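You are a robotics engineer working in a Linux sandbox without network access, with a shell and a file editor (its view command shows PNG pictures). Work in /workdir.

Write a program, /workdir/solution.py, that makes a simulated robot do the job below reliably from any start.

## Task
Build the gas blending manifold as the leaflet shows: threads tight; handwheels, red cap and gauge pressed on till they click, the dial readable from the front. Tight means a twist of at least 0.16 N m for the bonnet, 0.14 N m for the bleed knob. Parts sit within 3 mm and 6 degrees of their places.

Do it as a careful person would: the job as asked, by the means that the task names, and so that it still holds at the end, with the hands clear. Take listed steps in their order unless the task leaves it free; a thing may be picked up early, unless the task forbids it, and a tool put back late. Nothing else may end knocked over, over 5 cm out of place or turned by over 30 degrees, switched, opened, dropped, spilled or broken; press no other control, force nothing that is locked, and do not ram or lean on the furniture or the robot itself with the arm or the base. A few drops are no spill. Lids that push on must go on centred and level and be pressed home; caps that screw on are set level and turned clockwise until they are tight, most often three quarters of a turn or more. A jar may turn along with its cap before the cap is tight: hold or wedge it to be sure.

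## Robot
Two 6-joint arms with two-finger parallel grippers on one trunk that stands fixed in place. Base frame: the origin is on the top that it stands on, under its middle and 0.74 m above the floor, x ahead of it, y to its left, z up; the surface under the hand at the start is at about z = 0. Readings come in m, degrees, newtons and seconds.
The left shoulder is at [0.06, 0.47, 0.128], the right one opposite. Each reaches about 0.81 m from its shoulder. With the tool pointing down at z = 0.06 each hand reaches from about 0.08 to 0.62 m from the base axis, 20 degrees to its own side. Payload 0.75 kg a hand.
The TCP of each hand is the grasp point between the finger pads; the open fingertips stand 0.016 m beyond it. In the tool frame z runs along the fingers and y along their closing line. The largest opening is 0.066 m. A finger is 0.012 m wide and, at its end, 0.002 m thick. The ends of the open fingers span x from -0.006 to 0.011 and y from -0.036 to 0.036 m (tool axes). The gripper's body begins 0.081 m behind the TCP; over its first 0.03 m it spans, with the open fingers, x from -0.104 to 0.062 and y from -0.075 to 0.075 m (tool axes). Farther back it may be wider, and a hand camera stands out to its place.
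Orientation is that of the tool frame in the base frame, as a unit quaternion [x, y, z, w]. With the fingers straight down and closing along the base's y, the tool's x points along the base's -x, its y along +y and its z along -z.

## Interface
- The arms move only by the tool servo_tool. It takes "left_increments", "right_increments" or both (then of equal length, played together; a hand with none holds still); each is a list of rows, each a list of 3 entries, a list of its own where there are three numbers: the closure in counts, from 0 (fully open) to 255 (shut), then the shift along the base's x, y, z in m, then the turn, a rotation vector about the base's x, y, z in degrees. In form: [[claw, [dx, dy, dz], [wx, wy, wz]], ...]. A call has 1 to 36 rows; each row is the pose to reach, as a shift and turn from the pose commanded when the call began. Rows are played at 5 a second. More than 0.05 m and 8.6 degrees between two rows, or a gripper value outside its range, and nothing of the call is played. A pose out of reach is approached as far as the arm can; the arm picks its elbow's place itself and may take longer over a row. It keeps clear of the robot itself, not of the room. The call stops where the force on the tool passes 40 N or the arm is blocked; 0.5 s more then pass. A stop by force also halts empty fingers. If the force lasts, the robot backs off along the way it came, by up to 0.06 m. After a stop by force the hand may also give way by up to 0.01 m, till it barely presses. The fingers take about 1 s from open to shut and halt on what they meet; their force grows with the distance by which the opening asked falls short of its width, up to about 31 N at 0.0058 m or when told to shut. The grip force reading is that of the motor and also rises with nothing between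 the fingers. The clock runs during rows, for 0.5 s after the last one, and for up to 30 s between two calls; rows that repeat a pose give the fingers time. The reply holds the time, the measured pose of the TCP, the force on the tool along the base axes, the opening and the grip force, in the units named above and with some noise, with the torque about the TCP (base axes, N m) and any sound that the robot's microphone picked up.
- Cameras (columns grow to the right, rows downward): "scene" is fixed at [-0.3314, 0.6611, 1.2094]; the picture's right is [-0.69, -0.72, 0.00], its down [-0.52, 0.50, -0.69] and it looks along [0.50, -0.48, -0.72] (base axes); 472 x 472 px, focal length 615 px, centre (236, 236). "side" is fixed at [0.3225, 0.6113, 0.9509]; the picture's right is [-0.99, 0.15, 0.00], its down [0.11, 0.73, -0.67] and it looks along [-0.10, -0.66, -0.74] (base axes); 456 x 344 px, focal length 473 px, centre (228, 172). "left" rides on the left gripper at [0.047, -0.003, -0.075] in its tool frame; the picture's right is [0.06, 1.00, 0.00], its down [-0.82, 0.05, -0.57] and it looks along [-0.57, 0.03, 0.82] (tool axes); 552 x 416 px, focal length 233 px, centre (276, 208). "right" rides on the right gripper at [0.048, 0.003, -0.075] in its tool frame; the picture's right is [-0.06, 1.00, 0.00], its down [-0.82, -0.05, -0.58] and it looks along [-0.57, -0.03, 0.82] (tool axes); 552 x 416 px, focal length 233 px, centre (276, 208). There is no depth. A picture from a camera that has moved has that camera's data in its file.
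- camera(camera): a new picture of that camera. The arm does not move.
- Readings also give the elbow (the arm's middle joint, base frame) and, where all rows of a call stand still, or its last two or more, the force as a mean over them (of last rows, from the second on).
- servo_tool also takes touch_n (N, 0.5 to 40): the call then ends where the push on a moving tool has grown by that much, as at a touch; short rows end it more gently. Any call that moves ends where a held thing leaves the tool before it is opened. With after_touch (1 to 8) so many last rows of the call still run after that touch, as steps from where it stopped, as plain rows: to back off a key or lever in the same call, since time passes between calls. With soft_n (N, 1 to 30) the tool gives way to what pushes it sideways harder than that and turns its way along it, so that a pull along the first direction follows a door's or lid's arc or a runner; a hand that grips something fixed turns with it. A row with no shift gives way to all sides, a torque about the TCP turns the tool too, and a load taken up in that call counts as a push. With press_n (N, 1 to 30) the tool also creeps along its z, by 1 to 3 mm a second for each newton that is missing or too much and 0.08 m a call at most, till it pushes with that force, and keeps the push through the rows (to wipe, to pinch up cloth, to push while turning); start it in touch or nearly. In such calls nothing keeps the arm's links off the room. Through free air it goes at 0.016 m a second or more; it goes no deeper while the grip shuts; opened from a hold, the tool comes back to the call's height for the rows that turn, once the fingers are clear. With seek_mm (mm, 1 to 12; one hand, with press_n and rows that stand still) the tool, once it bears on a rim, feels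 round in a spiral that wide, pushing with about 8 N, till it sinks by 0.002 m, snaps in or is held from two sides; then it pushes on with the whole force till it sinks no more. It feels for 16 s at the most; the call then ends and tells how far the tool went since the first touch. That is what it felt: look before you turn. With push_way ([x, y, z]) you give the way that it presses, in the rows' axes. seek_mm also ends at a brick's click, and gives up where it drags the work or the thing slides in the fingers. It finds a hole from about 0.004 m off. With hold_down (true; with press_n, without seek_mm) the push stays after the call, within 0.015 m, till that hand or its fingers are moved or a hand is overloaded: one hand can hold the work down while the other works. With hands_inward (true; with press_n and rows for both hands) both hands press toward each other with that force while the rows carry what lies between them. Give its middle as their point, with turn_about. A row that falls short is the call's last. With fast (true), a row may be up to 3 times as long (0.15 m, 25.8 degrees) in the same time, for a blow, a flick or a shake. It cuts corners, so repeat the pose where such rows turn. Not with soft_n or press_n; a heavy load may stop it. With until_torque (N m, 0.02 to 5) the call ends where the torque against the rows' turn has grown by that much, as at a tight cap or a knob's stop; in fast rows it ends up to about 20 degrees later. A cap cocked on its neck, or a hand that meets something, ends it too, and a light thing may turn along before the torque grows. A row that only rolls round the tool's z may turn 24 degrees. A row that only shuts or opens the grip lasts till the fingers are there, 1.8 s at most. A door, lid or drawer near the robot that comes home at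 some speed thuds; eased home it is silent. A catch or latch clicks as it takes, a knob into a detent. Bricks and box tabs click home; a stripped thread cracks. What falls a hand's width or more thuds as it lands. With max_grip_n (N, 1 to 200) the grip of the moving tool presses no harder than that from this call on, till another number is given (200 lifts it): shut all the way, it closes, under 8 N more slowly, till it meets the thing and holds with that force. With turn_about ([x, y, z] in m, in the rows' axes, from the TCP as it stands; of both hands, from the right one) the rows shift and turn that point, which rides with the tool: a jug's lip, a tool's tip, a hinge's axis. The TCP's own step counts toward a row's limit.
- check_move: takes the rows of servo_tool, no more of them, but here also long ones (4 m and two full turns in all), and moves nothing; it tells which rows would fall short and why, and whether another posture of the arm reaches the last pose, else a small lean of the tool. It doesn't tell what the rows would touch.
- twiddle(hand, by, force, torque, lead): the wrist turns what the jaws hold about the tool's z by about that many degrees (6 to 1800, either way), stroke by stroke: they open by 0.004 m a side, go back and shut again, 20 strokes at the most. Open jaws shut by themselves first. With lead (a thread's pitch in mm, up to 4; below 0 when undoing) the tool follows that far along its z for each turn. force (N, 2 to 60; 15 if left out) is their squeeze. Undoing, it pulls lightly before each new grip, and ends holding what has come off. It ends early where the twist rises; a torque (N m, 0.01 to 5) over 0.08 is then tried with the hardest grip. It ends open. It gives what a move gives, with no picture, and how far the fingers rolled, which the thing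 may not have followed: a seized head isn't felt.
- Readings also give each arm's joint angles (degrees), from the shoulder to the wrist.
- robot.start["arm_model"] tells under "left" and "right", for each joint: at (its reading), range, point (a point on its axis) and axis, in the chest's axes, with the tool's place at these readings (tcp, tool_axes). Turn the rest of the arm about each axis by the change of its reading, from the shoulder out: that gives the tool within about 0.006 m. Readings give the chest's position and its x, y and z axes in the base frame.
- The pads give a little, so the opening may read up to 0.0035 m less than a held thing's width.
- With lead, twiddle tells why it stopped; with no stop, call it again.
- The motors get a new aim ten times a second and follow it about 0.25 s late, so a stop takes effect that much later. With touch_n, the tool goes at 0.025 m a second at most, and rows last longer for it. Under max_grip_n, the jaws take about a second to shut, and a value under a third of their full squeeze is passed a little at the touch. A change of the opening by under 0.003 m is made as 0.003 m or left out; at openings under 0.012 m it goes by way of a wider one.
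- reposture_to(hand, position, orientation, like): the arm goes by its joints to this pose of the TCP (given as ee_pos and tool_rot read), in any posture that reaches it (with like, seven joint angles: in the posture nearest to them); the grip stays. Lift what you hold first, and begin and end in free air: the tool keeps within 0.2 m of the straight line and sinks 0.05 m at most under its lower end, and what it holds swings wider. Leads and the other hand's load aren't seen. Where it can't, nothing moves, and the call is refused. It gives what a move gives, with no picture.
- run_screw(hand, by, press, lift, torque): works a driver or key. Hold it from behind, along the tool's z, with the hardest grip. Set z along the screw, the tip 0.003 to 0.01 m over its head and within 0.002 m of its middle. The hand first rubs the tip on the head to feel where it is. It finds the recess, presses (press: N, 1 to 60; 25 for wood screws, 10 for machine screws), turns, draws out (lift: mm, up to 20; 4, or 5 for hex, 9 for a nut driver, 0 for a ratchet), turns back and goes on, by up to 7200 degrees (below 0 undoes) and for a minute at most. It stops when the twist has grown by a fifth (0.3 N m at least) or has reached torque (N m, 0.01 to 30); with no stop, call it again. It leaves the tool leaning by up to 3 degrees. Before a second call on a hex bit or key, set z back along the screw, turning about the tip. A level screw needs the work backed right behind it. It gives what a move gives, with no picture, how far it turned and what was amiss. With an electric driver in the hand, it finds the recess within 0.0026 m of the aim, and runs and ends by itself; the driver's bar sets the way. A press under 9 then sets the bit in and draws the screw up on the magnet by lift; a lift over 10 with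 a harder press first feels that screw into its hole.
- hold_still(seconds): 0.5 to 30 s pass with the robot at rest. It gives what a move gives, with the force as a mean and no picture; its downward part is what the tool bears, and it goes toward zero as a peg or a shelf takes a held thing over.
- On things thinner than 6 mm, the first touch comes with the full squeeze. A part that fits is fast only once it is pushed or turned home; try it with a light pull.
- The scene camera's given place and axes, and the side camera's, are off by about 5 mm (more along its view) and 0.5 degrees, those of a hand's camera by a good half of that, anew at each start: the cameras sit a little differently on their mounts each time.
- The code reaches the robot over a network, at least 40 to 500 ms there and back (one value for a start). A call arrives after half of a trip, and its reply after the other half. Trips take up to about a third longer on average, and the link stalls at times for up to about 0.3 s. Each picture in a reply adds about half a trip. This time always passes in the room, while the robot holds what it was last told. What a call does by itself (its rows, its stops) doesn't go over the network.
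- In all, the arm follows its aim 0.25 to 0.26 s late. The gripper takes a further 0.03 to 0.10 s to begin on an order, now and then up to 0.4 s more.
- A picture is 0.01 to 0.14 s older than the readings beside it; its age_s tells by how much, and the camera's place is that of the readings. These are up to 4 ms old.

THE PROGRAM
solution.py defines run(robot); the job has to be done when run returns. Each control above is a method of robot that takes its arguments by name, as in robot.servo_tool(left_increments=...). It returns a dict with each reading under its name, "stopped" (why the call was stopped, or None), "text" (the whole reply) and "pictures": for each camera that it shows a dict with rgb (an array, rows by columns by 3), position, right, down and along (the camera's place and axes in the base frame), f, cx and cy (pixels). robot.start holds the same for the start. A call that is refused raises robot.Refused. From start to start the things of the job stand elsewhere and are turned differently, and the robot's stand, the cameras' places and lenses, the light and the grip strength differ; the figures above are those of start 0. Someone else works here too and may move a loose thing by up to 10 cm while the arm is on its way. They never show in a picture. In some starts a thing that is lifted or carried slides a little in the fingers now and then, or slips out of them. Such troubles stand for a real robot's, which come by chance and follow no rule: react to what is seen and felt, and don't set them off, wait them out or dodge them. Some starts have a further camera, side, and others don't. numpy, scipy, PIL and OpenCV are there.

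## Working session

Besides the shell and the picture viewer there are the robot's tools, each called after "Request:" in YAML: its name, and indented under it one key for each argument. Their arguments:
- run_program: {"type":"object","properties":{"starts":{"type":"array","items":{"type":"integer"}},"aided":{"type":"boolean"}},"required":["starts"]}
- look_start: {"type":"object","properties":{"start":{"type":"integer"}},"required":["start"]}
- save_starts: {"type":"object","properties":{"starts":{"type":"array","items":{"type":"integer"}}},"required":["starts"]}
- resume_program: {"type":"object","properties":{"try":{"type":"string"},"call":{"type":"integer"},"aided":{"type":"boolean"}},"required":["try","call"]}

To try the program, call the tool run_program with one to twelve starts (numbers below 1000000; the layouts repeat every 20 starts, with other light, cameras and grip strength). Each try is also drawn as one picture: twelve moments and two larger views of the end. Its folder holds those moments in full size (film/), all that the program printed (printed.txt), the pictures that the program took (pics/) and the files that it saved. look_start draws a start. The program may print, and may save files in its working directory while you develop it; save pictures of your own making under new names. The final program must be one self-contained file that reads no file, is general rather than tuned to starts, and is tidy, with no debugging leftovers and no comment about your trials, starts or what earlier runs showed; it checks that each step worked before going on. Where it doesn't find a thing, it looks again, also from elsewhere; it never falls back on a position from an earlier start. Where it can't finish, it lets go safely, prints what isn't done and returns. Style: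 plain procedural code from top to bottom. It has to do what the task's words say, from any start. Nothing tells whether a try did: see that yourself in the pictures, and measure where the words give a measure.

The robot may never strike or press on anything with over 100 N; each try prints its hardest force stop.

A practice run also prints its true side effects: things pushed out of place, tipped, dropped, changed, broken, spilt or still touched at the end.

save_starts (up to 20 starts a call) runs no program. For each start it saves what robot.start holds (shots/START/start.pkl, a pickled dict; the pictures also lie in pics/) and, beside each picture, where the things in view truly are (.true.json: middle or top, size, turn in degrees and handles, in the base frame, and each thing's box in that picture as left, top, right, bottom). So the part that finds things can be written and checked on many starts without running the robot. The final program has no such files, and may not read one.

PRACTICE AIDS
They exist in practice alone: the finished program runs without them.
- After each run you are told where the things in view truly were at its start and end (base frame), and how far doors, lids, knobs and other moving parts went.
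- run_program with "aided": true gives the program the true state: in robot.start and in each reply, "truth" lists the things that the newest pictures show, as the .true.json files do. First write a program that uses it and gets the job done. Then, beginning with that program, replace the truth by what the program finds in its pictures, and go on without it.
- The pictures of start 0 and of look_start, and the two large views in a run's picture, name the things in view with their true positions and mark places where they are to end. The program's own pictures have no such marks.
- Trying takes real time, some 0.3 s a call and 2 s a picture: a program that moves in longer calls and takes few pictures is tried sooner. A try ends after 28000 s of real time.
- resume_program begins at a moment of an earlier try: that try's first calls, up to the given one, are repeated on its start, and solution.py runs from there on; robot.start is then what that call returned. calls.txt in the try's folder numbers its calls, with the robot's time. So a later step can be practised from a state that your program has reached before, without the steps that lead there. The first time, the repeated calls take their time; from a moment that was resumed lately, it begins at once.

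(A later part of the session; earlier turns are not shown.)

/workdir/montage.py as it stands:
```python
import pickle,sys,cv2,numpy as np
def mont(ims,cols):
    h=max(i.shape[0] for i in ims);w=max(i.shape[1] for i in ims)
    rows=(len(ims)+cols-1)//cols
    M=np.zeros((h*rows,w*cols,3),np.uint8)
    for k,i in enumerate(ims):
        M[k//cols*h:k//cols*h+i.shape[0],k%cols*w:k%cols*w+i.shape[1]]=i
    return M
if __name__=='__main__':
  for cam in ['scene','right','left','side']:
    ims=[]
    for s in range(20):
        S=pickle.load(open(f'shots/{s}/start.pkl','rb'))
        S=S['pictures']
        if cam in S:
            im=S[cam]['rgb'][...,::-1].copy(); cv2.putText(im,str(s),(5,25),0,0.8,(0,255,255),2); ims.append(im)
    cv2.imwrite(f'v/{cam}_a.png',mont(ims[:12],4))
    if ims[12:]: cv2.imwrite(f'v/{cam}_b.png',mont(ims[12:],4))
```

```bash
cd /workdir && f() { grep '=====\|Mishap\|SABOT\|HELD\|agreed\|NOT LOC\|of which risk [1-9][0-9]\|in hand\|BLOCKED\|PASSED' runs/028_start$1/dev.txt | sed 's/agreed \(\[[^)]*), ([^)]*)\).*/agreed \1/' | cut -c1-150; }; echo '## 8'; f 8; echo '## 9'; f 9
```

```text
## 8
[12 v5] ===== gauge t 21.3
[22 v9] in hand [ 1.57 -0.   -0.05 -0.   -0.39 -0.15] -269.8497822745154
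[26 v9] SABOTAGE 0
Mishap: dropped.
[41 v15]   agreed [(0.63, 'P', 60, -129, 35), (0.6, '', 57, -128, 36)
Mishap: the black wheel is not where it was.
[59 v22]   agreed [(0.73, '', 0, -52, 18), (0.73, '', 0, -54, 18)
[70 v26] in hand [ 0.41 -0.22 -0.4  -0.35 -0.06  0.19] -179.58431538653866
[93 v32] in hand [ 0.21 -0.   -0.55 -0.   -0.11 -0.07] -269.92975423746526
[94 v32] HELD 179.8912719406646 -269.92975423746526
[95 v33] ===== gauge t 224.4
[98 v33] SABOTAGE 37
Mishap: dropped.
[110 v38]   agreed [(0.66, 'P', 60, -175, 34), (0.65, 'P', 60, -175, 34)
[121 v42] in hand [-0.17 -3.56 -0.84 -5.66  0.22  0.43] -170.70061827708147
[146 v48] in hand [ 1.19 -0.   -0.46 -0.   -0.33 -0.18] -269.8248890631834
[147 v48] HELD 179.66664361253132 -269.8248890631834
[148 v49] ===== gauge t 350.3
[150 v49] SABOTAGE 43
Mishap: dropped.
[163 v55] in hand [ 0.22 -0.   -0.25  0.    0.06 -0.12] -269.8823295393709
[177 v57] PASSED gauge 0 [ 0.01  0.27 52.3 ]
[186 v59] ===== knob t 405.1
[195 v63] in hand [ 1.22 -0.   -0.9   0.    0.21 -0.01] 57.08933673064789
[199 v63] SABOTAGE 0
Mishap: dropped.
[208 v67] NOT LOCATED valve mat 0.46/253
Mishap: the knob is not where it was.
[225 v73]   agreed [(0.4, 'P', 86, 100, 9), (0.38, 'P', 88, 96, 14)
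[225 v73]   chose 161 of which risk 26 at [204.55 197.72  79.8 ] yaw 78 lean 45 [78. 44. 61.  0. 30. -0.]
[228 v74]   chose 145 of which risk 20 at [208.89 190.75  78.82] yaw 77 lean 45 [77. 43. 64.  0. 28. -0.]
[230 v75]   agreed [(0.45, 'P', 115, -44, 13), (0.39, '', 90, 153, 12)
[230 v75]   chose 161 of which risk 31 at [532.99 -47.63  89.91] yaw 0 lean 30 [ 49.  48.  45. -24.  67.  54.]
Mishap: the arm was stopped: stopped in row 18 (right hand): the force on the tool passed its limit at 40 N (the readings are from after the stop); th
[244 v80]   agreed [(0.75, '', 0, 88, 24), (0.75, '', 0, -152, 24)
[254 v84] in hand [ 2.38  0.01  1.55 -0.    0.57  0.27] 56.207814978471816
[255 v84] HELD 149.42946943276525 56.207814978471816
[271 v87] ===== cap t 573.3
[281 v91] in hand [ 2.45 -0.    1.99 -0.   -0.45 -0.02] 53.352810010254075
[285 v91] SABOTAGE 18
Mishap: dropped.
[298 v96]   agreed [(0.91, '', 93, -150, 16), (0.91, '', 93, -151, 16)
[308 v100] in hand [ 0.12  0.    1.09 -0.   -0.13  0.11] -180.118770115355
[335 v106] in hand [-2.21 -0.03  1.96 -0.    0.6   0.9 ] -180.88607216091555
Mishap: a move was refused (row 1 steps farther than a row can; nothing moved).
[370 v116] in hand [-0.13 -0.   -0.28 -0.    0.21  0.19] -0.42580296173062493
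[384 v118] PASSED cap 0 [ 0.5   0.6  53.16]
## 9
[12 v5] ===== gauge t 24.6
[21 v9] in hand [ 0.88  0.   -0.09 -0.    0.13  0.04] 89.9583400207124
[25 v9] SABOTAGE 35
Mishap: dropped.
[36 v14]   agreed [(0.86, '', 180, -109, 18), (0.86, '', 180, -110, 18)
[43 v17] NOT LOCATED manifold mat 0.44/337
Mishap: the gauge is not where it was.
[55 v22] NOT LOCATED manifold mat 0.43/329
Mishap: the gauge is not where it was.
[67 v27] NOT LOCATED manifold mat 0.41/344
Mishap: the gauge is not where it was.
[82 v33] in hand [ 1.4  -0.51  0.35 -0.81 -1.13 -1.05] -88.94234311521583
Mishap: the arm was stopped: stopped in row 35 (right hand): the held thing left the tool; the commanded pose is now the measured one.
[98 v38]   agreed [(0.72, '', 90, 91, 33), (0.67, 'P', 88, 92, 32)
[109 v42] in hand [ 0.28 -0.   -0.16  0.    0.1  -0.02] -179.97382906028992
[137 v48] in hand [-0.32  0.    0.69  0.    0.25 -0.27] -269.7275922378526
Mishap: the arm was stopped: stopped in row 6 (right hand): the held thing left the tool; the commanded pose is now the measured one.
[154 v54] in hand [ 0.17 -0.    0.   -0.   -0.08 -0.26] -269.73513937416044
[155 v54] HELD 179.9244890001964 -269.73513937416044
[156 v55] ===== gauge t 391.4
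[159 v55] SABOTAGE 22
Mishap: dropped.
[166 v58]   chose 206 of which risk 31 at [ 557.12 -672.23   92.42] yaw 21 lean 45 [-35.  25.  93.  53.  47. -89.]
[171 v60]   agreed [(0.51, '', 90, -84, 25), (0.51, '', 90, -84, 25)
[177 v62]   agreed [(0.54, '', 90, -84, 25), (0.49, 'P', 88, -82, 24)
[195 v69]   chose 367 of which risk 237 at [ 598.94 -654.     36.74] yaw 97 lean 11 [ -25.   44.   60.   18.   70. -129.]
[203 v72] in hand [ 2.69 -0.02 -0.94 -0.05 -0.19  0.2 ] -165.21307874275954
[229 v78] in hand [ 0.27  0.01 -1.63  0.02 -0.21 -0.04] -179.99337136717747
[256 v84] in hand [ 0.29 -0.   -0.27  0.    0.27 -0.24] -269.7557363045124
[257 v84] HELD 179.73035711111888 -269.7557363045124
[258 v85] ===== gauge t 672.6
[261 v85] SABOTAGE 0
Mishap: dropped.
[275 v91] in hand [-0.91 -0.   -0.5  -0.    0.14  0.1 ] 89.90211394911142
[290 v93] PASSED gauge 0 [ 0.04 -0.13 51.22]
[299 v95] ===== knob t 732.4
[308 v99] in hand [-0.08  0.   -0.04  0.    0.24 -0.08] 56.79409822334432
[311 v99] SABOTAGE 33
Mishap: dropped.
[325 v105] in hand [-0.03  0.   -0.32  0.    0.08 -0.35] 56.966089517928594
[326 v105] HELD 149.92256731370557 56.966089517928594
[343 v108] ===== cap t 801.6
[353 v112] in hand [ 0.04  0.    0.3  -0.    0.09  0.25] 52.75180659478377
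[357 v112] SABOTAGE 15
Mishap: dropped.
[369 v117]   agreed [(0.65, 'P', 88, 27, 12), (0.63, 'P', 89, 27, 14)
[372 v118]   chose 220 of which risk 137 at [383.54 -27.08  24.79] yaw -154 lean 2 [  54.   47.   55.    1.   80. -153.]
Mishap: the cap was not gripped.
[387 v122] NOT LOCATED valve mat 0.43/294
Mishap: the cap was not gripped.
[413 v130]   agreed [(0.63, 'P', 89, 51, 14), (0.62, 'P', 90, 50, 14)
[416 v131]   chose 221 of which risk 130 at [393.57 -11.21  26.21] yaw 51 lean 2 [54. 49. 52. -0. 78.  3.]
[426 v134] in hand [ 8.92 -0.04 -3.2   0.02  1.29 -0.26] 1.1710122766293694
Mishap: the packing is not where it was.
[453 v141]   chose 161 of which risk 31 at [ 528.86 -160.4    80.04] yaw -8 lean 30 [ 41.  32.  78. -28.  54.  63.]
[458 v143]   agreed [(0.42, 'P', 31, -22, 6), (0.41, 'P', 30, 19, 6)
[458 v143]   chose 133 of which risk 43 at [510.73   9.64  80.04] yaw 47 lean 30 [47. 47. 50.  0. 53. -0.]
[467 v146]   agreed [(0.78, 'P', 34, -21, 6), (0.78, 'P', 34, -20, 6)
Mishap: the stem is not where it was.
Mishap: the stem is not where it was.
Mishap: the stem is not where it was.
[513 v165] in hand [-0.44 -0.   -0.8  -0.   -0.1   0.07] -180.08285705134193
[537 v171] in hand [-0.3   0.   -0.91  0.    0.42 -0.15] -263.69525200738246
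[554 v173] PASSED cap 0 [ 0.76  0.47 51.63]
```

```bash
cd /workdir && f() { grep '=====\|Mishap\|SABOT\|HELD\|agreed\|NOT LOC\|of which risk [1-9][0-9]\|in hand\|BLOCKED\|PASSED' runs/028_start$1/dev.txt | sed 's/agreed \(\[[^)]*), ([^)]*)\).*/agreed \1/' | cut -c1-130; }; echo '## 10'; f 10; echo '## 12'; f 12 | head -70; echo; sed -n '/^\[335 v106/,/refused/p' runs/028_start8/dev.txt | cut -c1-200 | tail -12
```

```text
## 10
[12 v5] ===== gauge t 22.7
[21 v9] in hand [ 0.84 -0.    0.65 -0.   -0.11 -0.03] -269.97204100976694
[25 v9] SABOTAGE 0
Mishap: dropped.
[32 v12]   chose 72 of which risk 27 at [ 502.9  -465.7   110.86] yaw 1 lean 15 [  1.  10. 101.   0.  54.  -0.]
[40 v15]   agreed [(0.75, '', 56, 86, 36), (0.75, '', 56, 81, 36)
[50 v19] in hand [-0.46  0.    0.03  0.    1.49 -0.06] 0.057464519367030675
[75 v25] in hand [ 0.43  0.   -0.86 -0.    0.27  0.14] 89.85697802614877
[76 v25] HELD 179.73383784483025 89.85697802614877
[77 v26] ===== gauge t 167.8
[80 v26] SABOTAGE 35
Mishap: dropped.
[92 v31]   agreed [(0.81, '', 180, -85, 18), (0.81, '', 180, -9, 18)
[102 v35] in hand [ 0.28 -0.02 -0.64 -0.03 -0.1   0.05] -90.04696916655813
[127 v41] in hand [-0.87  0.    0.37  0.    0.81 -0.19] -179.82663101751154
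[156 v47] in hand [-0.12  0.   -0.52  0.    0.09 -0.48] -269.52286137687406
[157 v47] HELD 179.91241158340682 -269.52286137687406
[158 v48] ===== gauge t 341.9
[161 v48] SABOTAGE 35
Mishap: dropped.
[173 v53]   agreed [(0.63, 'P', 60, -153, 34), (0.63, 'P', 60, -153, 34)
[184 v57] in hand [ 0.07  0.   -0.35  0.    0.04  0.01] -180.0166443637981
[208 v63] in hand [ 0.77  0.   -0.38  0.   -0.18  0.26] 89.74095198140657
[223 v65] PASSED gauge 0 [-0.04  0.31 51.74]
[231 v67] ===== knob t 483.0
[240 v71] in hand [ 0.3  -0.    1.68 -0.   -0.13 -0.27] 57.59329407511393
[243 v71] SABOTAGE 38
Mishap: dropped.
[257 v77] in hand [-0.    0.    0.19 -0.   -0.04 -0.21] 57.60641732724835
[258 v77] HELD 150.03726703677606 57.60641732724835
[271 v80] ===== cap t 540.0
[282 v84] in hand [ 0.59  0.    1.35  0.   -0.1   0.43] 53.258064855833
[285 v84] SABOTAGE 31
Mishap: dropped.
[297 v89]   agreed [(0.9, '', 0, 173, 18), (0.9, '', 0, 172, 18)
[307 v93] in hand [ 0.85 -0.01  0.88  0.    1.13 -0.42] 52.93552805162858
[323 v95] PASSED cap 0 [ 1.35  0.29 52.35]
## 12
[12 v5] ===== gauge t 23.4
[22 v9] in hand [ 1.68  0.   -0.04  0.   -0.3   0.05] 89.95478634198852
[26 v9] SABOTAGE 32
Mishap: dropped.
[37 v14]   agreed [(0.45, 'P', 108, 180, 29), (0.44, 'P', 72, 0, 29)
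[43 v16]   agreed [(0.37, '', 56, 1, 28), (0.34, '', 56, 0, 28)
[46 v17]   chose 74 of which risk 29 at [ 489.43 -466.43  107.34] yaw 0 lean 15 [  0.   8. 105.  -0.  52.   0.]
[52 v19]   chose 35 of which risk 35 at [ 443.56 -322.4   110.05] yaw 21 lean 0 [21. 13. 96.  0. 71.  0.]
[65 v24]   agreed [(0.4, 'P', 112, 174, 34), (0.38, 'P', 111, 168, 25)
[65 v24]   chose 73 of which risk 28 at [ 481.65 -381.56  110.87] yaw 12 lean 15 [ 12.   8. 104.   0.  53.  -0.]
[68 v25]   chose 26 of which risk 26 at [ 488.39 -368.93  101.27] yaw -70 lean 30 [ 26.  21.  91. -31.  74. 107.]
[71 v26]   agreed [(0.43, '', 56, 7, 28), (0.38, '', 56, 2, 28)
[77 v28]   agreed [(0.37, 'P', 129, -174, 27), (0.35, 'P', 127, -176, 26)
[82 v30]   chose 11 of which risk 11 at [ 485.55 -234.49  108.36] yaw -54 lean 30 [ 41.  29.  77. -30.  79. 102.]
[85 v31]   agreed [(0.3, '', 56, -20, 28), (0.3, '', 56, -14, 28)
[98 v36]   agreed [(0.43, '', 90, 89, 25), (0.42, 'P', 97, 79, 20)
[108 v40]   chose 44 of which risk 44 at [ 479.32 -652.82  209.2 ] yaw -24 lean 0 [-24.  20.  67.   0.  94.  -0.]
[125 v47]   agreed [(0.48, 'P', 128, 170, 26), (0.46, 'P', 129, 169, 28)
[128 v48] NOT LOCATED valve mat 0.34/239
[132 v50] NOT LOCATED valve mat 0.17/82
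Mishap: the gauge is not where it was.
[138 v52] NOT LOCATED valve mat 0.00/0
[141 v53] NOT LOCATED valve mat 0.34/236
[145 v55] NOT LOCATED valve mat 0.21/83
Mishap: the gauge is not where it was.
[151 v57] NOT LOCATED valve mat 0.00/0
[154 v58] NOT LOCATED valve mat 0.34/237
[158 v60] NOT LOCATED valve mat 0.22/85
Mishap: the gauge is not where it was.
[164 v62] NOT LOCATED valve mat 0.00/0
[167 v63] NOT LOCATED valve mat 0.37/238
[171 v65] NOT LOCATED valve mat 0.19/91
Mishap: the gauge is not where it was.
[177 v67] NOT LOCATED valve mat 0.00/0
[180 v68] NOT LOCATED valve mat 0.36/238
[184 v70] NOT LOCATED valve mat 0.19/94
Mishap: the gauge is not where it was.
[190 v72] NOT LOCATED valve mat 0.00/0
[190 v72]   chose 83 of which risk 38 at [ 505.51 -210.63  198.63] yaw 30 lean 15 [30. 21. 68. -0. 76.  0.]
[195 v74]   chose 162 of which risk 72 at [ 523.98 -317.35  106.09] yaw 18 lean 30 [ 18.  11. 104.   0.  34.  -0.]
[200 v76]   agreed [(0.36, 'P', 147, -177, 22), (0.35, '', 90, 89, 25)
[200 v76]   chose 113 of which risk 23 at [ 511.82 -344.48  102.56] yaw 16 lean 30 [ 16.   9. 109.   0.  32.  -0.]
[209 v79]   chose 75 of which risk 30 at [ 500.37 -100.09  198.63] yaw 40 lean 15 [40. 37. 41.  0. 87. -0.]
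[214 v81]   chose 107 of which risk 17 at [ 512.99 -392.5   102.52] yaw 10 lean 30 [ 10.   7. 112.   0.  32.  -0.]
[219 v83]   agreed [(0.38, '', 56, 1, 28), (0.3, '', 90, -90, 25)
[249 v95]   agreed [(0.41, '', 90, -84, 25), (0.41, '', 90, -84, 25)
[263 v101]   agreed [(0.65, 'P', 42, -93, 39), (0.63, 'P', 47, -90, 40)
[273 v105] in hand [1.08 1.06 1.81 1.81 0.29 0.42] -182.04958590021693
[298 v111] in hand [ 0.46  0.   -0.26 -0.    0.09  0.1 ] 89.89504557841937
[299 v111] HELD 179.90629443146085 89.89504557841937
[300 v112] ===== gauge t 1026.7
[303 v112] SABOTAGE 23
Mishap: dropped.
[318 v118]   agreed [(0.6, '', 90, -87, 33), (0.6, '', 90, -88, 33)
[321 v119]   chose 67 of which risk 27 at [ 506.98 -321.5    96.28] yaw -24 lean 30 [ 28.  15. 102. -32.  49.  70.]
[324 v120]   agreed [(0.41, 'P', 129, -179, 29), (0.4, 'P', 130, 180, 28)
[324 v120]   chose 200 of which risk 110 at [ 544.86 -456.41  102.55] yaw 2 lean 30 [  2.  11. 106.  -0.  33.   0.]
[342 v127] in hand [ 0.16 -0.    0.44  0.    0.14 -0.53] 0.5412821238112429
[369 v133] in hand [-0.76 -0.    0.36 -0.    0.21  0.03] 89.96519382564267
[370 v133] HELD 179.78642071191314 89.96519382564267
[371 v134] ===== gauge t 1228.4
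[374 v134] SABOTAGE 0
Mishap: dropped.
[388 v140] in hand [-0.3   0.    0.35  0.    0.07 -0.09] -269.9095468938666
[403 v142] PASSED gauge 0 [-0.31  0.24 52.43]
[412 v144] ===== knob t 1296.9
[422 v148] in hand [ 0.7   0.    1.53 -0.    0.11  0.12] 57.53952505258883
[425 v148] SABOTAGE 17
Mishap: dropped.
[439 v154] in hand [ 0.21  0.   -0.48 -0.    0.01  0.12] 57.42985155186531

[346 v107]   down [0.65 0.69 0.07] [0.0, 1.1, 6.9] [ 0.46 -0.36] stops so far: 1, the hardest at 40 N
[348 v107]   chose 45 of which risk 0 at [333.89  13.68 100.64] yaw 60 lean 15 [60. 32. 69.  0. 64. -0.]
[351 v108] sight valve mat 0.78/784 [ 1.85 -2.26  0.69  0.3  -0.22 -0.27]
[351 v108]   fit cap 0.95/70 [ 1.71 -0.93 -0.05 -0.26 -0.42  7.81] 
[351 v108]   chose 45 of which risk 0 at [317.05 -23.34 170.88] yaw 60 lean 15 [60. 21. 73.  0. 71. -0.]
[354 v109] sight valve mat 0.77/1084 [ 0.67  0.25  0.63  0.4  -0.19  0.02]
[354 v109]   chose 0 of which risk 0 at [340.02  15.87  33.77] yaw 60 lean 30 [60. 30. 91. -1. 29.  0.]
[356 v110] sight valve mat 0.75/713 [-1.54  0.56  0.86  0.36 -0.18  0.2 ]
[356 v110]   fit cap 0.77/72 [-0.06  0.02 -0.02 -0.18 -0.14 -8.36] 
[358 v111] sight valve mat 0.73/505 [-0.83  0.42  0.72  0.39 -0.25 -0.06]
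[358 v111]   fit cap 0.85/62 [-0.38 -0.2   0.17  0.02 -0.11 16.6 ] 
Mishap: a move was refused (row 1 steps farther than a row can; nothing moved).
```

```bash
cd /workdir && python - <<'EOF'
import cv2,numpy as np
from montage import mont
ims=[]
for s in range(20):
    im=cv2.imread(f'shots/{s}/pics/000_scene.png'); im=im[40:330,90:470]; cv2.putText(im,str(s),(4,16),0,0.5,(0,255,255),1); ims.append(im)
cv2.imwrite('v/a.png',mont(ims,5))
EOF
```

```text
(no output)
```

View /workdir/v/a.png

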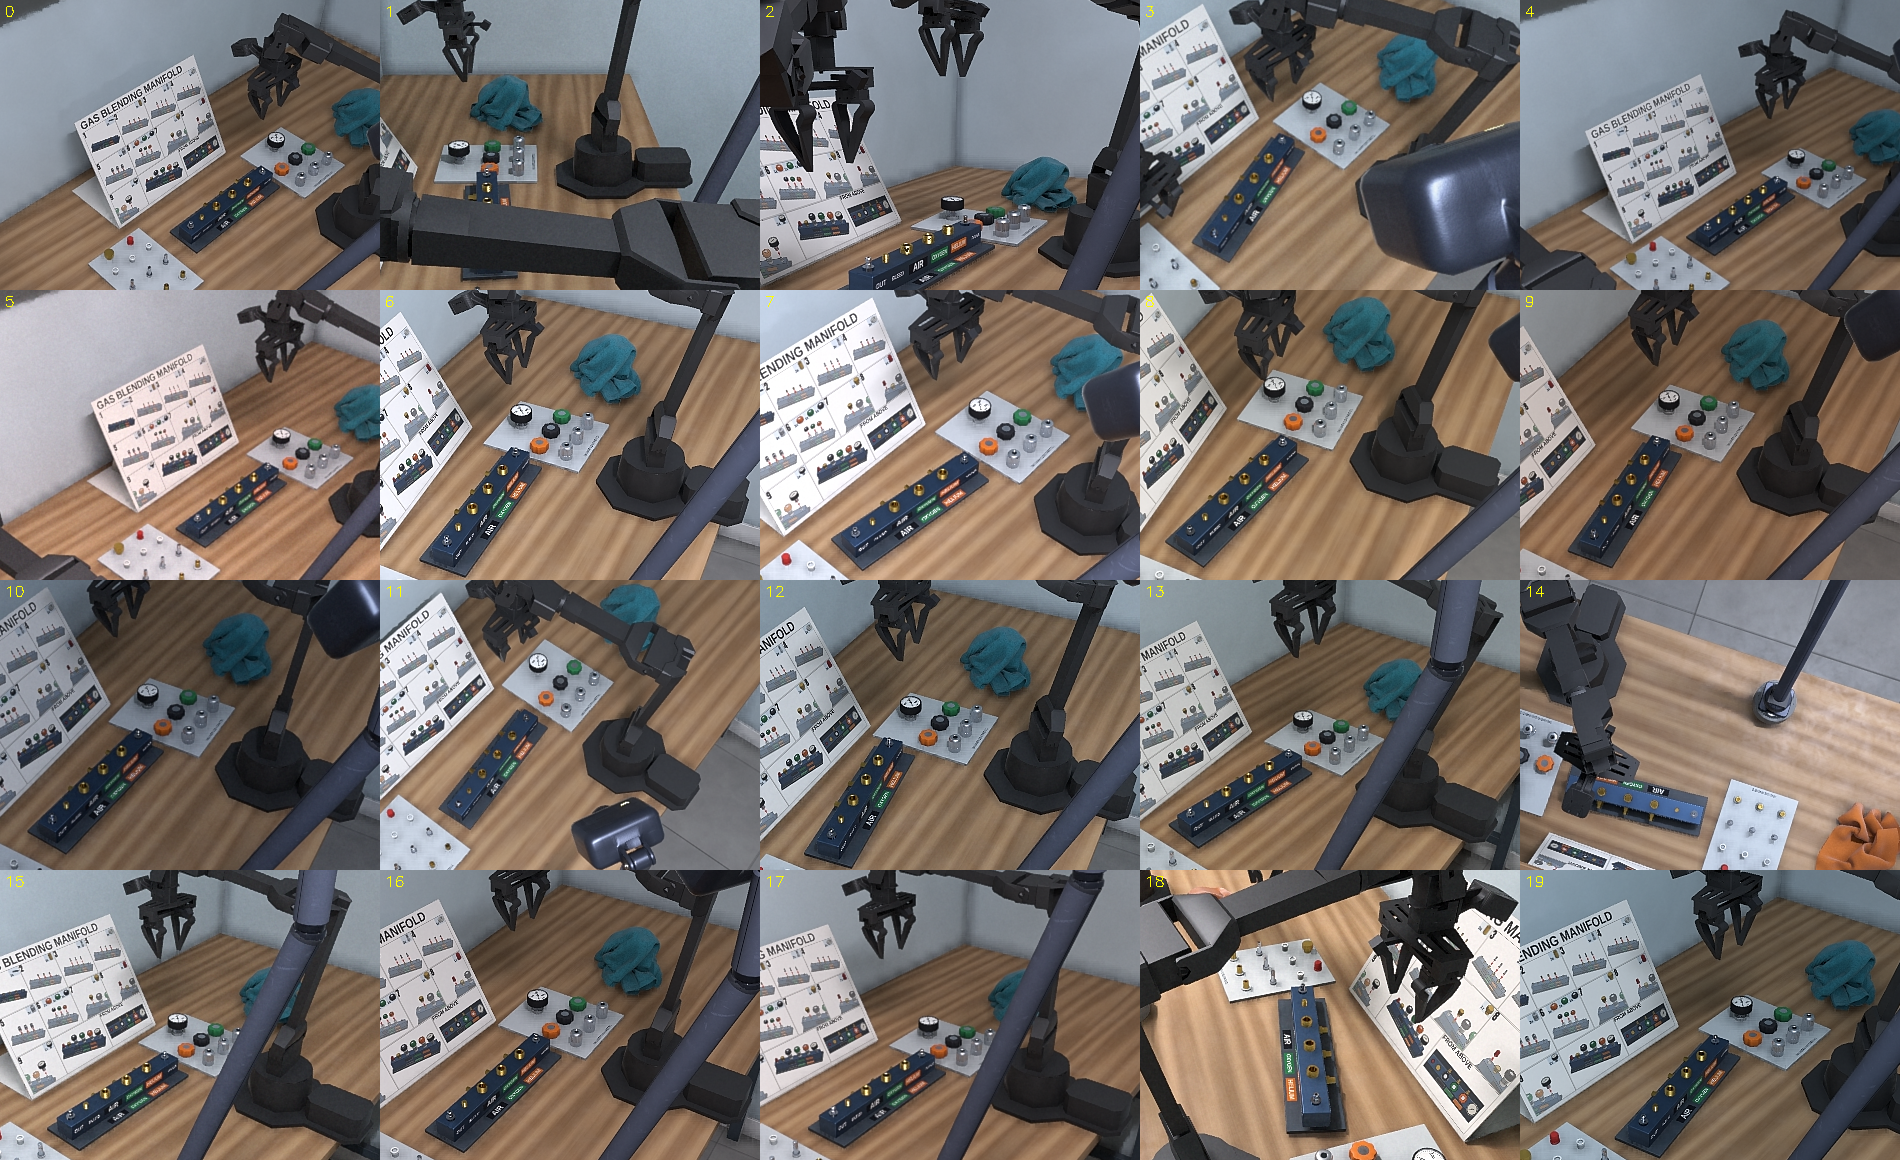

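```bash
cd /workdir && ls && wc -l src/* && cat build.sh && cat src/a_head.py src/b_vis.py
```

```text
__pycache__
blockfit.pkl
blockfit2.pkl
blockfit3.pkl
build.sh
dev.py
devlib.py
items.pkl
kin.py
lib.py
matfit.pkl
matfit2.pkl
models.py
montage.py
pics
plot.py
runs
sfm.pkl
sfm.py
shots
showlog.py
solution.py
src
src_021
src_025
start0
stats.py
t1.py
t10.py
t11.py
t12.py
t13.py
t14.py
t15.py
t16.py
t17.py
t18.py
t19.py
t2.py
t20.py
t21.py
t22.py
t23.py
t24.py
t25.py
t26.py
t27.py
t28.py
t29.py
t3.py
t30.py
t31.py
t32.py
t33.py
t34.py
t35.py
t36.py
t37.py
t38.py
t39.py
t4.py
t40.py
t41.py
t42.py
t43.py
t44.py
t5.py
t6.py
t7.py
t8.py
t9.py
v
x1.py
x10.py
x11.py
x12.py
x13.py
x14.py
x15.py
x2.py
x3.py
x4.py
x5.py
x6.py
x7.py
x8.py
x9.py
xlib.py
   71 src/a_head.py
  204 src/b_vis.py
  143 src/c_models.py
  172 src/d_arm.py
  142 src/e_look.py
   58 src/f_survey.py
   96 src/g_plan.py
  171 src/h_find.py
  207 src/i_hand.py
  198 src/j_mount.py
   60 src/k_run.py
   54 src/z_dev.py
 1576 total
#!/bin/bash
# usage: build.sh experiment.py
cd /workdir; cat src/[a-y]_*.py src/z_dev.py "$@" > solution.py; python -m py_compile solution.py
from contextlib import suppress
from types import SimpleNamespace

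import cv2
import numpy as np
from scipy.optimize import least_squares, lsq_linear
from scipy.spatial.transform import Rotation


class Trouble(Exception):
    """A step did not work."""


class OutOfReach(Trouble):
    """The arm cannot take a pose."""


# ---------------------------------------------------------------- poses

def turn(axis, degrees):
    """The 4 x 4 pose that turns about the x (0), y (1) or z (2) axis."""
    pose = np.eye(4)
    i, j = (axis + 1) % 3, (axis + 2) % 3
    pose[i, i] = pose[j, j] = np.cos(np.radians(degrees))
    pose[j, i] = np.sin(np.radians(degrees))
    pose[i, j] = -pose[j, i]
    return pose


def shift(x, y, z):
    pose = np.eye(4)
    pose[:3, 3] = x, y, z
    return pose


def nudge(step):
    """The pose for a shift (mm) and a rotation vector (degrees)."""
    pose = shift(*step[:3])
    pose[:3, :3] = Rotation.from_rotvec(step[3:], degrees=True).as_matrix()
    return pose


def gap(a, b):
    """The shift and the rotation vector that lead from pose a to pose b."""
    spin = Rotation.from_matrix(b[:3, :3] @ a[:3, :3].T).as_rotvec(degrees=True)
    return np.r_[b[:3, 3] - a[:3, 3], spin]


def inv(pose):
    return np.linalg.inv(pose)


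def carry(pose, points):
    return np.asarray(points, float) @ pose[:3, :3].T + pose[:3, 3]


def unit(v):
    return v / (np.linalg.norm(v, axis=-1, keepdims=True) + 1e-12)


def heading(pose):
    return np.degrees(np.arctan2(pose[1, 0], pose[0, 0]))


def slant(pose):
    """How far the z axis of a pose leans from the vertical."""
    return np.degrees(np.arccos(np.clip(pose[2, 2], -1, 1)))


def wrap(degrees):
    return (degrees + 180) % 360 - 180


# ---------------------------------------------------------------- shapes and outline fitting

def loft(rings, tint=None, group=None, weight=1.0, spacing=2.0):
    """A convex solid through counter-clockwise rings; a single ring is a flat marking.

    Its edges are sampled, each sample with the two faces that meet there. The tint is the
    mix of red, green and blue that is higher inside the outline than outside; a tint of
    zeros takes any change of colour, and None makes a solid that only hides others.
    """
    rings = np.array(rings, float)
    ahead = np.roll(rings, -1, axis=1)
    up = unit(np.cross(rings[0] - rings[0].mean(0), ahead[0] - rings[0].mean(0)).sum(0))
    n = rings.shape[1]
    sides = unit(np.cross(ahead[1:] - rings[:-1], rings[1:] - ahead[:-1]))
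    faces = np.concatenate([np.tile(-up, (1, n, 1)), sides, np.tile(up, (1, n, 1))])
    start = np.concatenate([rings, rings[:-1]]).reshape(-1, 3)
    end = np.concatenate([ahead, rings[1:]]).reshape(-1, 3)
    one = np.concatenate([faces[:-1], sides]).reshape(-1, 3)
    other = np.concatenate([faces[1:], np.roll(sides, 1, axis=1)]).reshape(-1, 3)
    length = np.linalg.norm(end - start, axis=1)
    count = np.ceil(length / spacing - 0.013).astype(int).clip(1)
    edge = np.repeat(np.arange(len(start)), count)
    along = (np.arange(len(edge)) - np.repeat(np.cumsum(count) - count, count) + 0.5) / count[edge]
    normals = np.vstack([sides.reshape(-1, 3), -up, up])
    corners = rings.reshape(-1, 3)
    middle = corners.mean(0)
    return dict(points=start[edge] + along[:, None] * (end - start)[edge],
                tangents=unit(end - start)[edge], one=one[edge], other=other[edge],
                weights=weight * (length / count)[edge] / spacing, normals=normals,
                offsets=(corners @ normals.T).max(0), middle=middle, flat=len(rings) == 1,
                radius=np.linalg.norm(corners - middle, axis=1).max(), tint=tint, group=group)


def circle(x, y, z, radius, n=32):
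    a = np.arange(n) * 2 * np.pi / n
    return np.c_[x + radius * np.cos(a), y + radius * np.sin(a), np.full(n, z)]


def rectangle(x0, x1, y0, y1, z):
    return [(x0, y0, z), (x1, y0, z), (x1, y1, z), (x0, y1, z)]


def moved(solids, pose, **changes):
    """The solids put at a pose."""
    spin, out = pose[:3, :3].T, []
    for s in solids:
        s = dict(s, points=carry(pose, s["points"]), middle=carry(pose, s["middle"]), **changes)
        for key in ("tangents", "one", "other", "normals"):
            s[key] = s[key] @ spin
        s["offsets"] = s["offsets"] + s["normals"] @ pose[:3, 3]
        out.append(s)
    return out


def pixels(view, points):
    """Where points, given in the camera's axes, lie in the picture."""
    return points[..., :2] / np.maximum(points[..., 2:], 1e-3) * view["f"] + view["centre"]


def entry_depth(solid, points, margin):
    """How far towards each point (as a share of the way) the line of sight enters the solid."""
    depth = np.full(len(points), np.inf)
    miss = np.linalg.norm(np.cross(unit(points), solid["middle"]), axis=1)
    near = miss < solid["radius"] + 2 * margin
    slope = points[near] @ solid["normals"].T
    cross = (solid["offsets"] + margin) / np.where(np.abs(slope) < 1e-9, 1e-9, slope)
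    enter = np.where(slope < 0, cross, 0).max(1)
    leave = np.where(slope < 0, np.inf, cross).min(1)
    depth[near] = np.where(enter < leave, enter, np.inf)
    return depth


def outline(view, solids, pose, screens=(), whole=False):
    """The visible outline samples of solids that stand at a pose in the camera's axes."""
    solids = moved(solids, pose)
    height, width = view["rgb"].shape[:2]
    found = []
    for number, s in enumerate(solids):
        if s["tint"] is None:
            continue
        p = s["points"]
        back, front = (p * s["one"]).sum(1) > 0, (p * s["other"]).sum(1) < 0
        keep = back & front if s["flat"] else back == front
        at = pixels(view, p)
        keep &= (p[:, 2] > 15) & (whole | (at > 3).all(1) & (at < [width - 4, height - 4]).all(1))
        index = np.flatnonzero(keep)
        across = np.cross(p[index], s["tangents"][index])
        across *= -np.sign(across @ s["middle"])[:, None]
        seen = np.linalg.norm(across, axis=1) / np.linalg.norm(p[index], axis=1)
        found.append(np.c_[p[index], unit(across[:, :2]), np.tile(s["tint"], (len(index), 1)),
                           s["weights"][index] * seen, np.full(len(index), number), index])
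    found = np.vstack(found)
    points, owner = found[:, :3], found[:, 9].astype(int)
    outside = points + 0.003 * points[:, 2:] * np.c_[found[:, 3:5], np.zeros(len(found))]
    keep = np.ones(len(found), bool)
    for number, s in enumerate(solids):
        if not s["flat"]:
            kin = np.array([s["group"] is not None and t["group"] == s["group"] for t in solids])
            depth = entry_depth(s, outside, 0.0)
            keep &= (owner == number) | (depth > np.where(kin[owner], 1e3, 0.975))
    for s in screens:
        keep &= entry_depth(s, points, s.get("margin", 1.0)) > 1.0
    found = found[keep]
    return dict(points=found[:, :3], normals=found[:, 3:5], tints=found[:, 5:8],
                weights=found[:, 8], owner=owner[keep], index=found[:, 10].astype(int))


def edge_profiles(view, line, reach):
    """The strength of the expected edge along each sample's normal, every half pixel."""
    steps = np.arange(-reach - 1, reach + 1.25, 0.5)
    at = pixels(view, line["points"])[:, None] + steps[None, :, None] * line["normals"][:, None]
    colours = cv2.remap(view["smooth"], at.astype(np.float32), None, cv2.INTER_CUBIC,
                        borderMode=cv2.BORDER_REPLICATE)
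    change = colours[:, :-4] + colours[:, 1:-3] - colours[:, 3:-1] - colours[:, 4:]
    strength = np.where(line["tints"].any(1)[:, None], (change * line["tints"][:, None]).sum(2),
                        np.linalg.norm(change, axis=2) / 2.5)
    level = 12 + cv2.blur(colours.mean(2), (13, 1))[:, 2:-2]
    peak = np.zeros_like(strength)
    a, b, c = strength[:, :-2], strength[:, 1:-1], strength[:, 2:]
    free = cv2.remap(view["free"], at[:, 3:-3].astype(np.float32), None, cv2.INTER_NEAREST)
    top = (b > a) & (b >= c) & (b > 0) & (free > 0)
    peak[:, 1:-1] = np.where(top, b, 0) / level[:, 1:-1]
    place = np.tile(steps[2:-2], (len(at), 1))
    place[:, 1:-1] += np.where(top, 0.25 * (a - c) / np.minimum(a - 2 * b + c, -1e-6), 0)
    return place, peak


def outline_slopes(view, line, pivot):
    """How each sample moves along its normal when the solids shift or turn about the pivot."""
    p, n = line["points"], line["normals"]
    pull = np.c_[n, -(n * p[:, :2]).sum(1) / p[:, 2]] * (view["f"] / p[:, 2:])
    return np.c_[pull, np.radians(np.cross(p - pivot, pull))]


def fit_outline(view, solids, pose, spread, reaches, screens=(), pivot=(0, 0, 0)):
    """Moves solids from a guessed pose (in the camera's axes) till their outline lies on edges.

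    The spread says how far off the guess may be along and about the solids' own axes, about
    the pivot. The result holds the pose, the share of the outline that was found and its length.
    """
    guess = pose @ shift(*pivot)
    axes = np.kron(np.eye(2), guess[:3, :3])
    prior = axes @ np.diag(1 / np.square(spread, dtype=float)) @ axes.T
    for reach in reaches:
        line = outline(view, solids, pose, screens)
        if len(line["points"]) < 6:
            return dict(pose=pose, share=0.0, length=0.0, line=line, hit=line["weights"] * 0,
                        covariance=np.linalg.inv(prior))
        place, contrast = edge_profiles(view, line, reach)
        strength = contrast ** 2 / (contrast ** 2 + 0.17 ** 2)
        centre = carry(pose, pivot)
        slopes = outline_slopes(view, line, centre)
        off = gap(guess, pose @ shift(*pivot))
        step, rows = np.zeros(6), np.arange(len(place))
        for width in np.geomspace(reach / 1.5, max(0.6, reach / 8), 8):
            score = strength / (1 + ((place - (slopes @ step)[:, None]) / width) ** 2) ** 2
            best = score.argmax(1)
            hit, target = score[rows, best], place[rows, best]
            weights = hit * line["weights"] / max(width, 1.0) ** 2
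            normal = slopes.T @ (slopes * weights[:, None]) + prior
            step = np.linalg.solve(normal, slopes.T @ (weights * target) - prior @ off)
        pose = shift(*centre) @ nudge(step) @ shift(*-centre) @ pose
    column, row = pixels(view, line["points"]).round().astype(int).T
    length = line["weights"] @ (0.4 + 0.6 * view["free"][row, column])
    near = 1 / (1 + ((place - (slopes @ step)[:, None]) / 0.8) ** 4)
    hit = (near * contrast ** 2 / (contrast ** 2 + 0.08 ** 2)).max(1)
    return dict(pose=pose, share=hit @ line["weights"] / length, length=length, line=line, hit=hit,
                covariance=np.linalg.inv(normal))


def make_view(picture):
    """A picture with its camera's data; edges count only in its free pixels."""
    axes = np.eye(4)
    axes[:3, :3] = Rotation.from_matrix(np.c_[picture["right"], picture["down"], picture["along"]]).as_matrix()
    axes[:3, 3] = 1000 * np.asarray(picture["position"])
    rgb = np.asarray(picture["rgb"])
    return dict(rgb=rgb, smooth=cv2.GaussianBlur(rgb.astype(np.float32), (0, 0), 0.7), read=axes,
                f=picture["f"], centre=np.array([picture["cx"], picture["cy"]]) - 0.5,
                free=np.ones(rgb.shape[:2], np.uint8))


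def outline_scores(view, line, moves, blur):
    """The share of an outline that lies near edges after each of many moves (in the camera's axes)."""
    if blur not in view:
        soft = cv2.GaussianBlur(view["smooth"], (0, 0), blur)
        slopes = np.stack(np.gradient(soft, axis=(1, 0)), axis=2)
        view[blur] = slopes * (2.5 * np.hypot(blur, 1) / (12 + soft.mean(2)))[..., None, None]
    height, width = view["rgb"].shape[:2]
    ends = line["points"] + 0.002 * line["points"][:, 2:] * np.c_[line["normals"], 0 * line["weights"]]
    scores = []
    for some in np.array_split(moves, len(moves) * len(ends) // 200000 + 1):
        at, out = (pixels(view, p @ some[:, :3, :3].transpose(0, 2, 1) + some[:, None, :3, 3])
                   for p in (line["points"], ends))
        column, row = np.rint(at).astype(int).transpose(2, 0, 1)
        inside = (column >= 0) & (column < width) & (row >= 0) & (row < height)
        where = row.clip(0, height - 1), column.clip(0, width - 1)
        inside &= view["free"][where] > 0
        change = np.einsum("mpdc,mpd->mpc", view[blur][where], unit(at - out))
        strength = np.where(line["tints"].any(1), (change * line["tints"]).sum(2),
                            np.linalg.norm(change, axis=2) / 2.5)
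        scores.append((inside * strength / (np.abs(strength) + 0.2)) @ line["weights"])
    return np.concatenate(scores) / line["weights"].sum()
```

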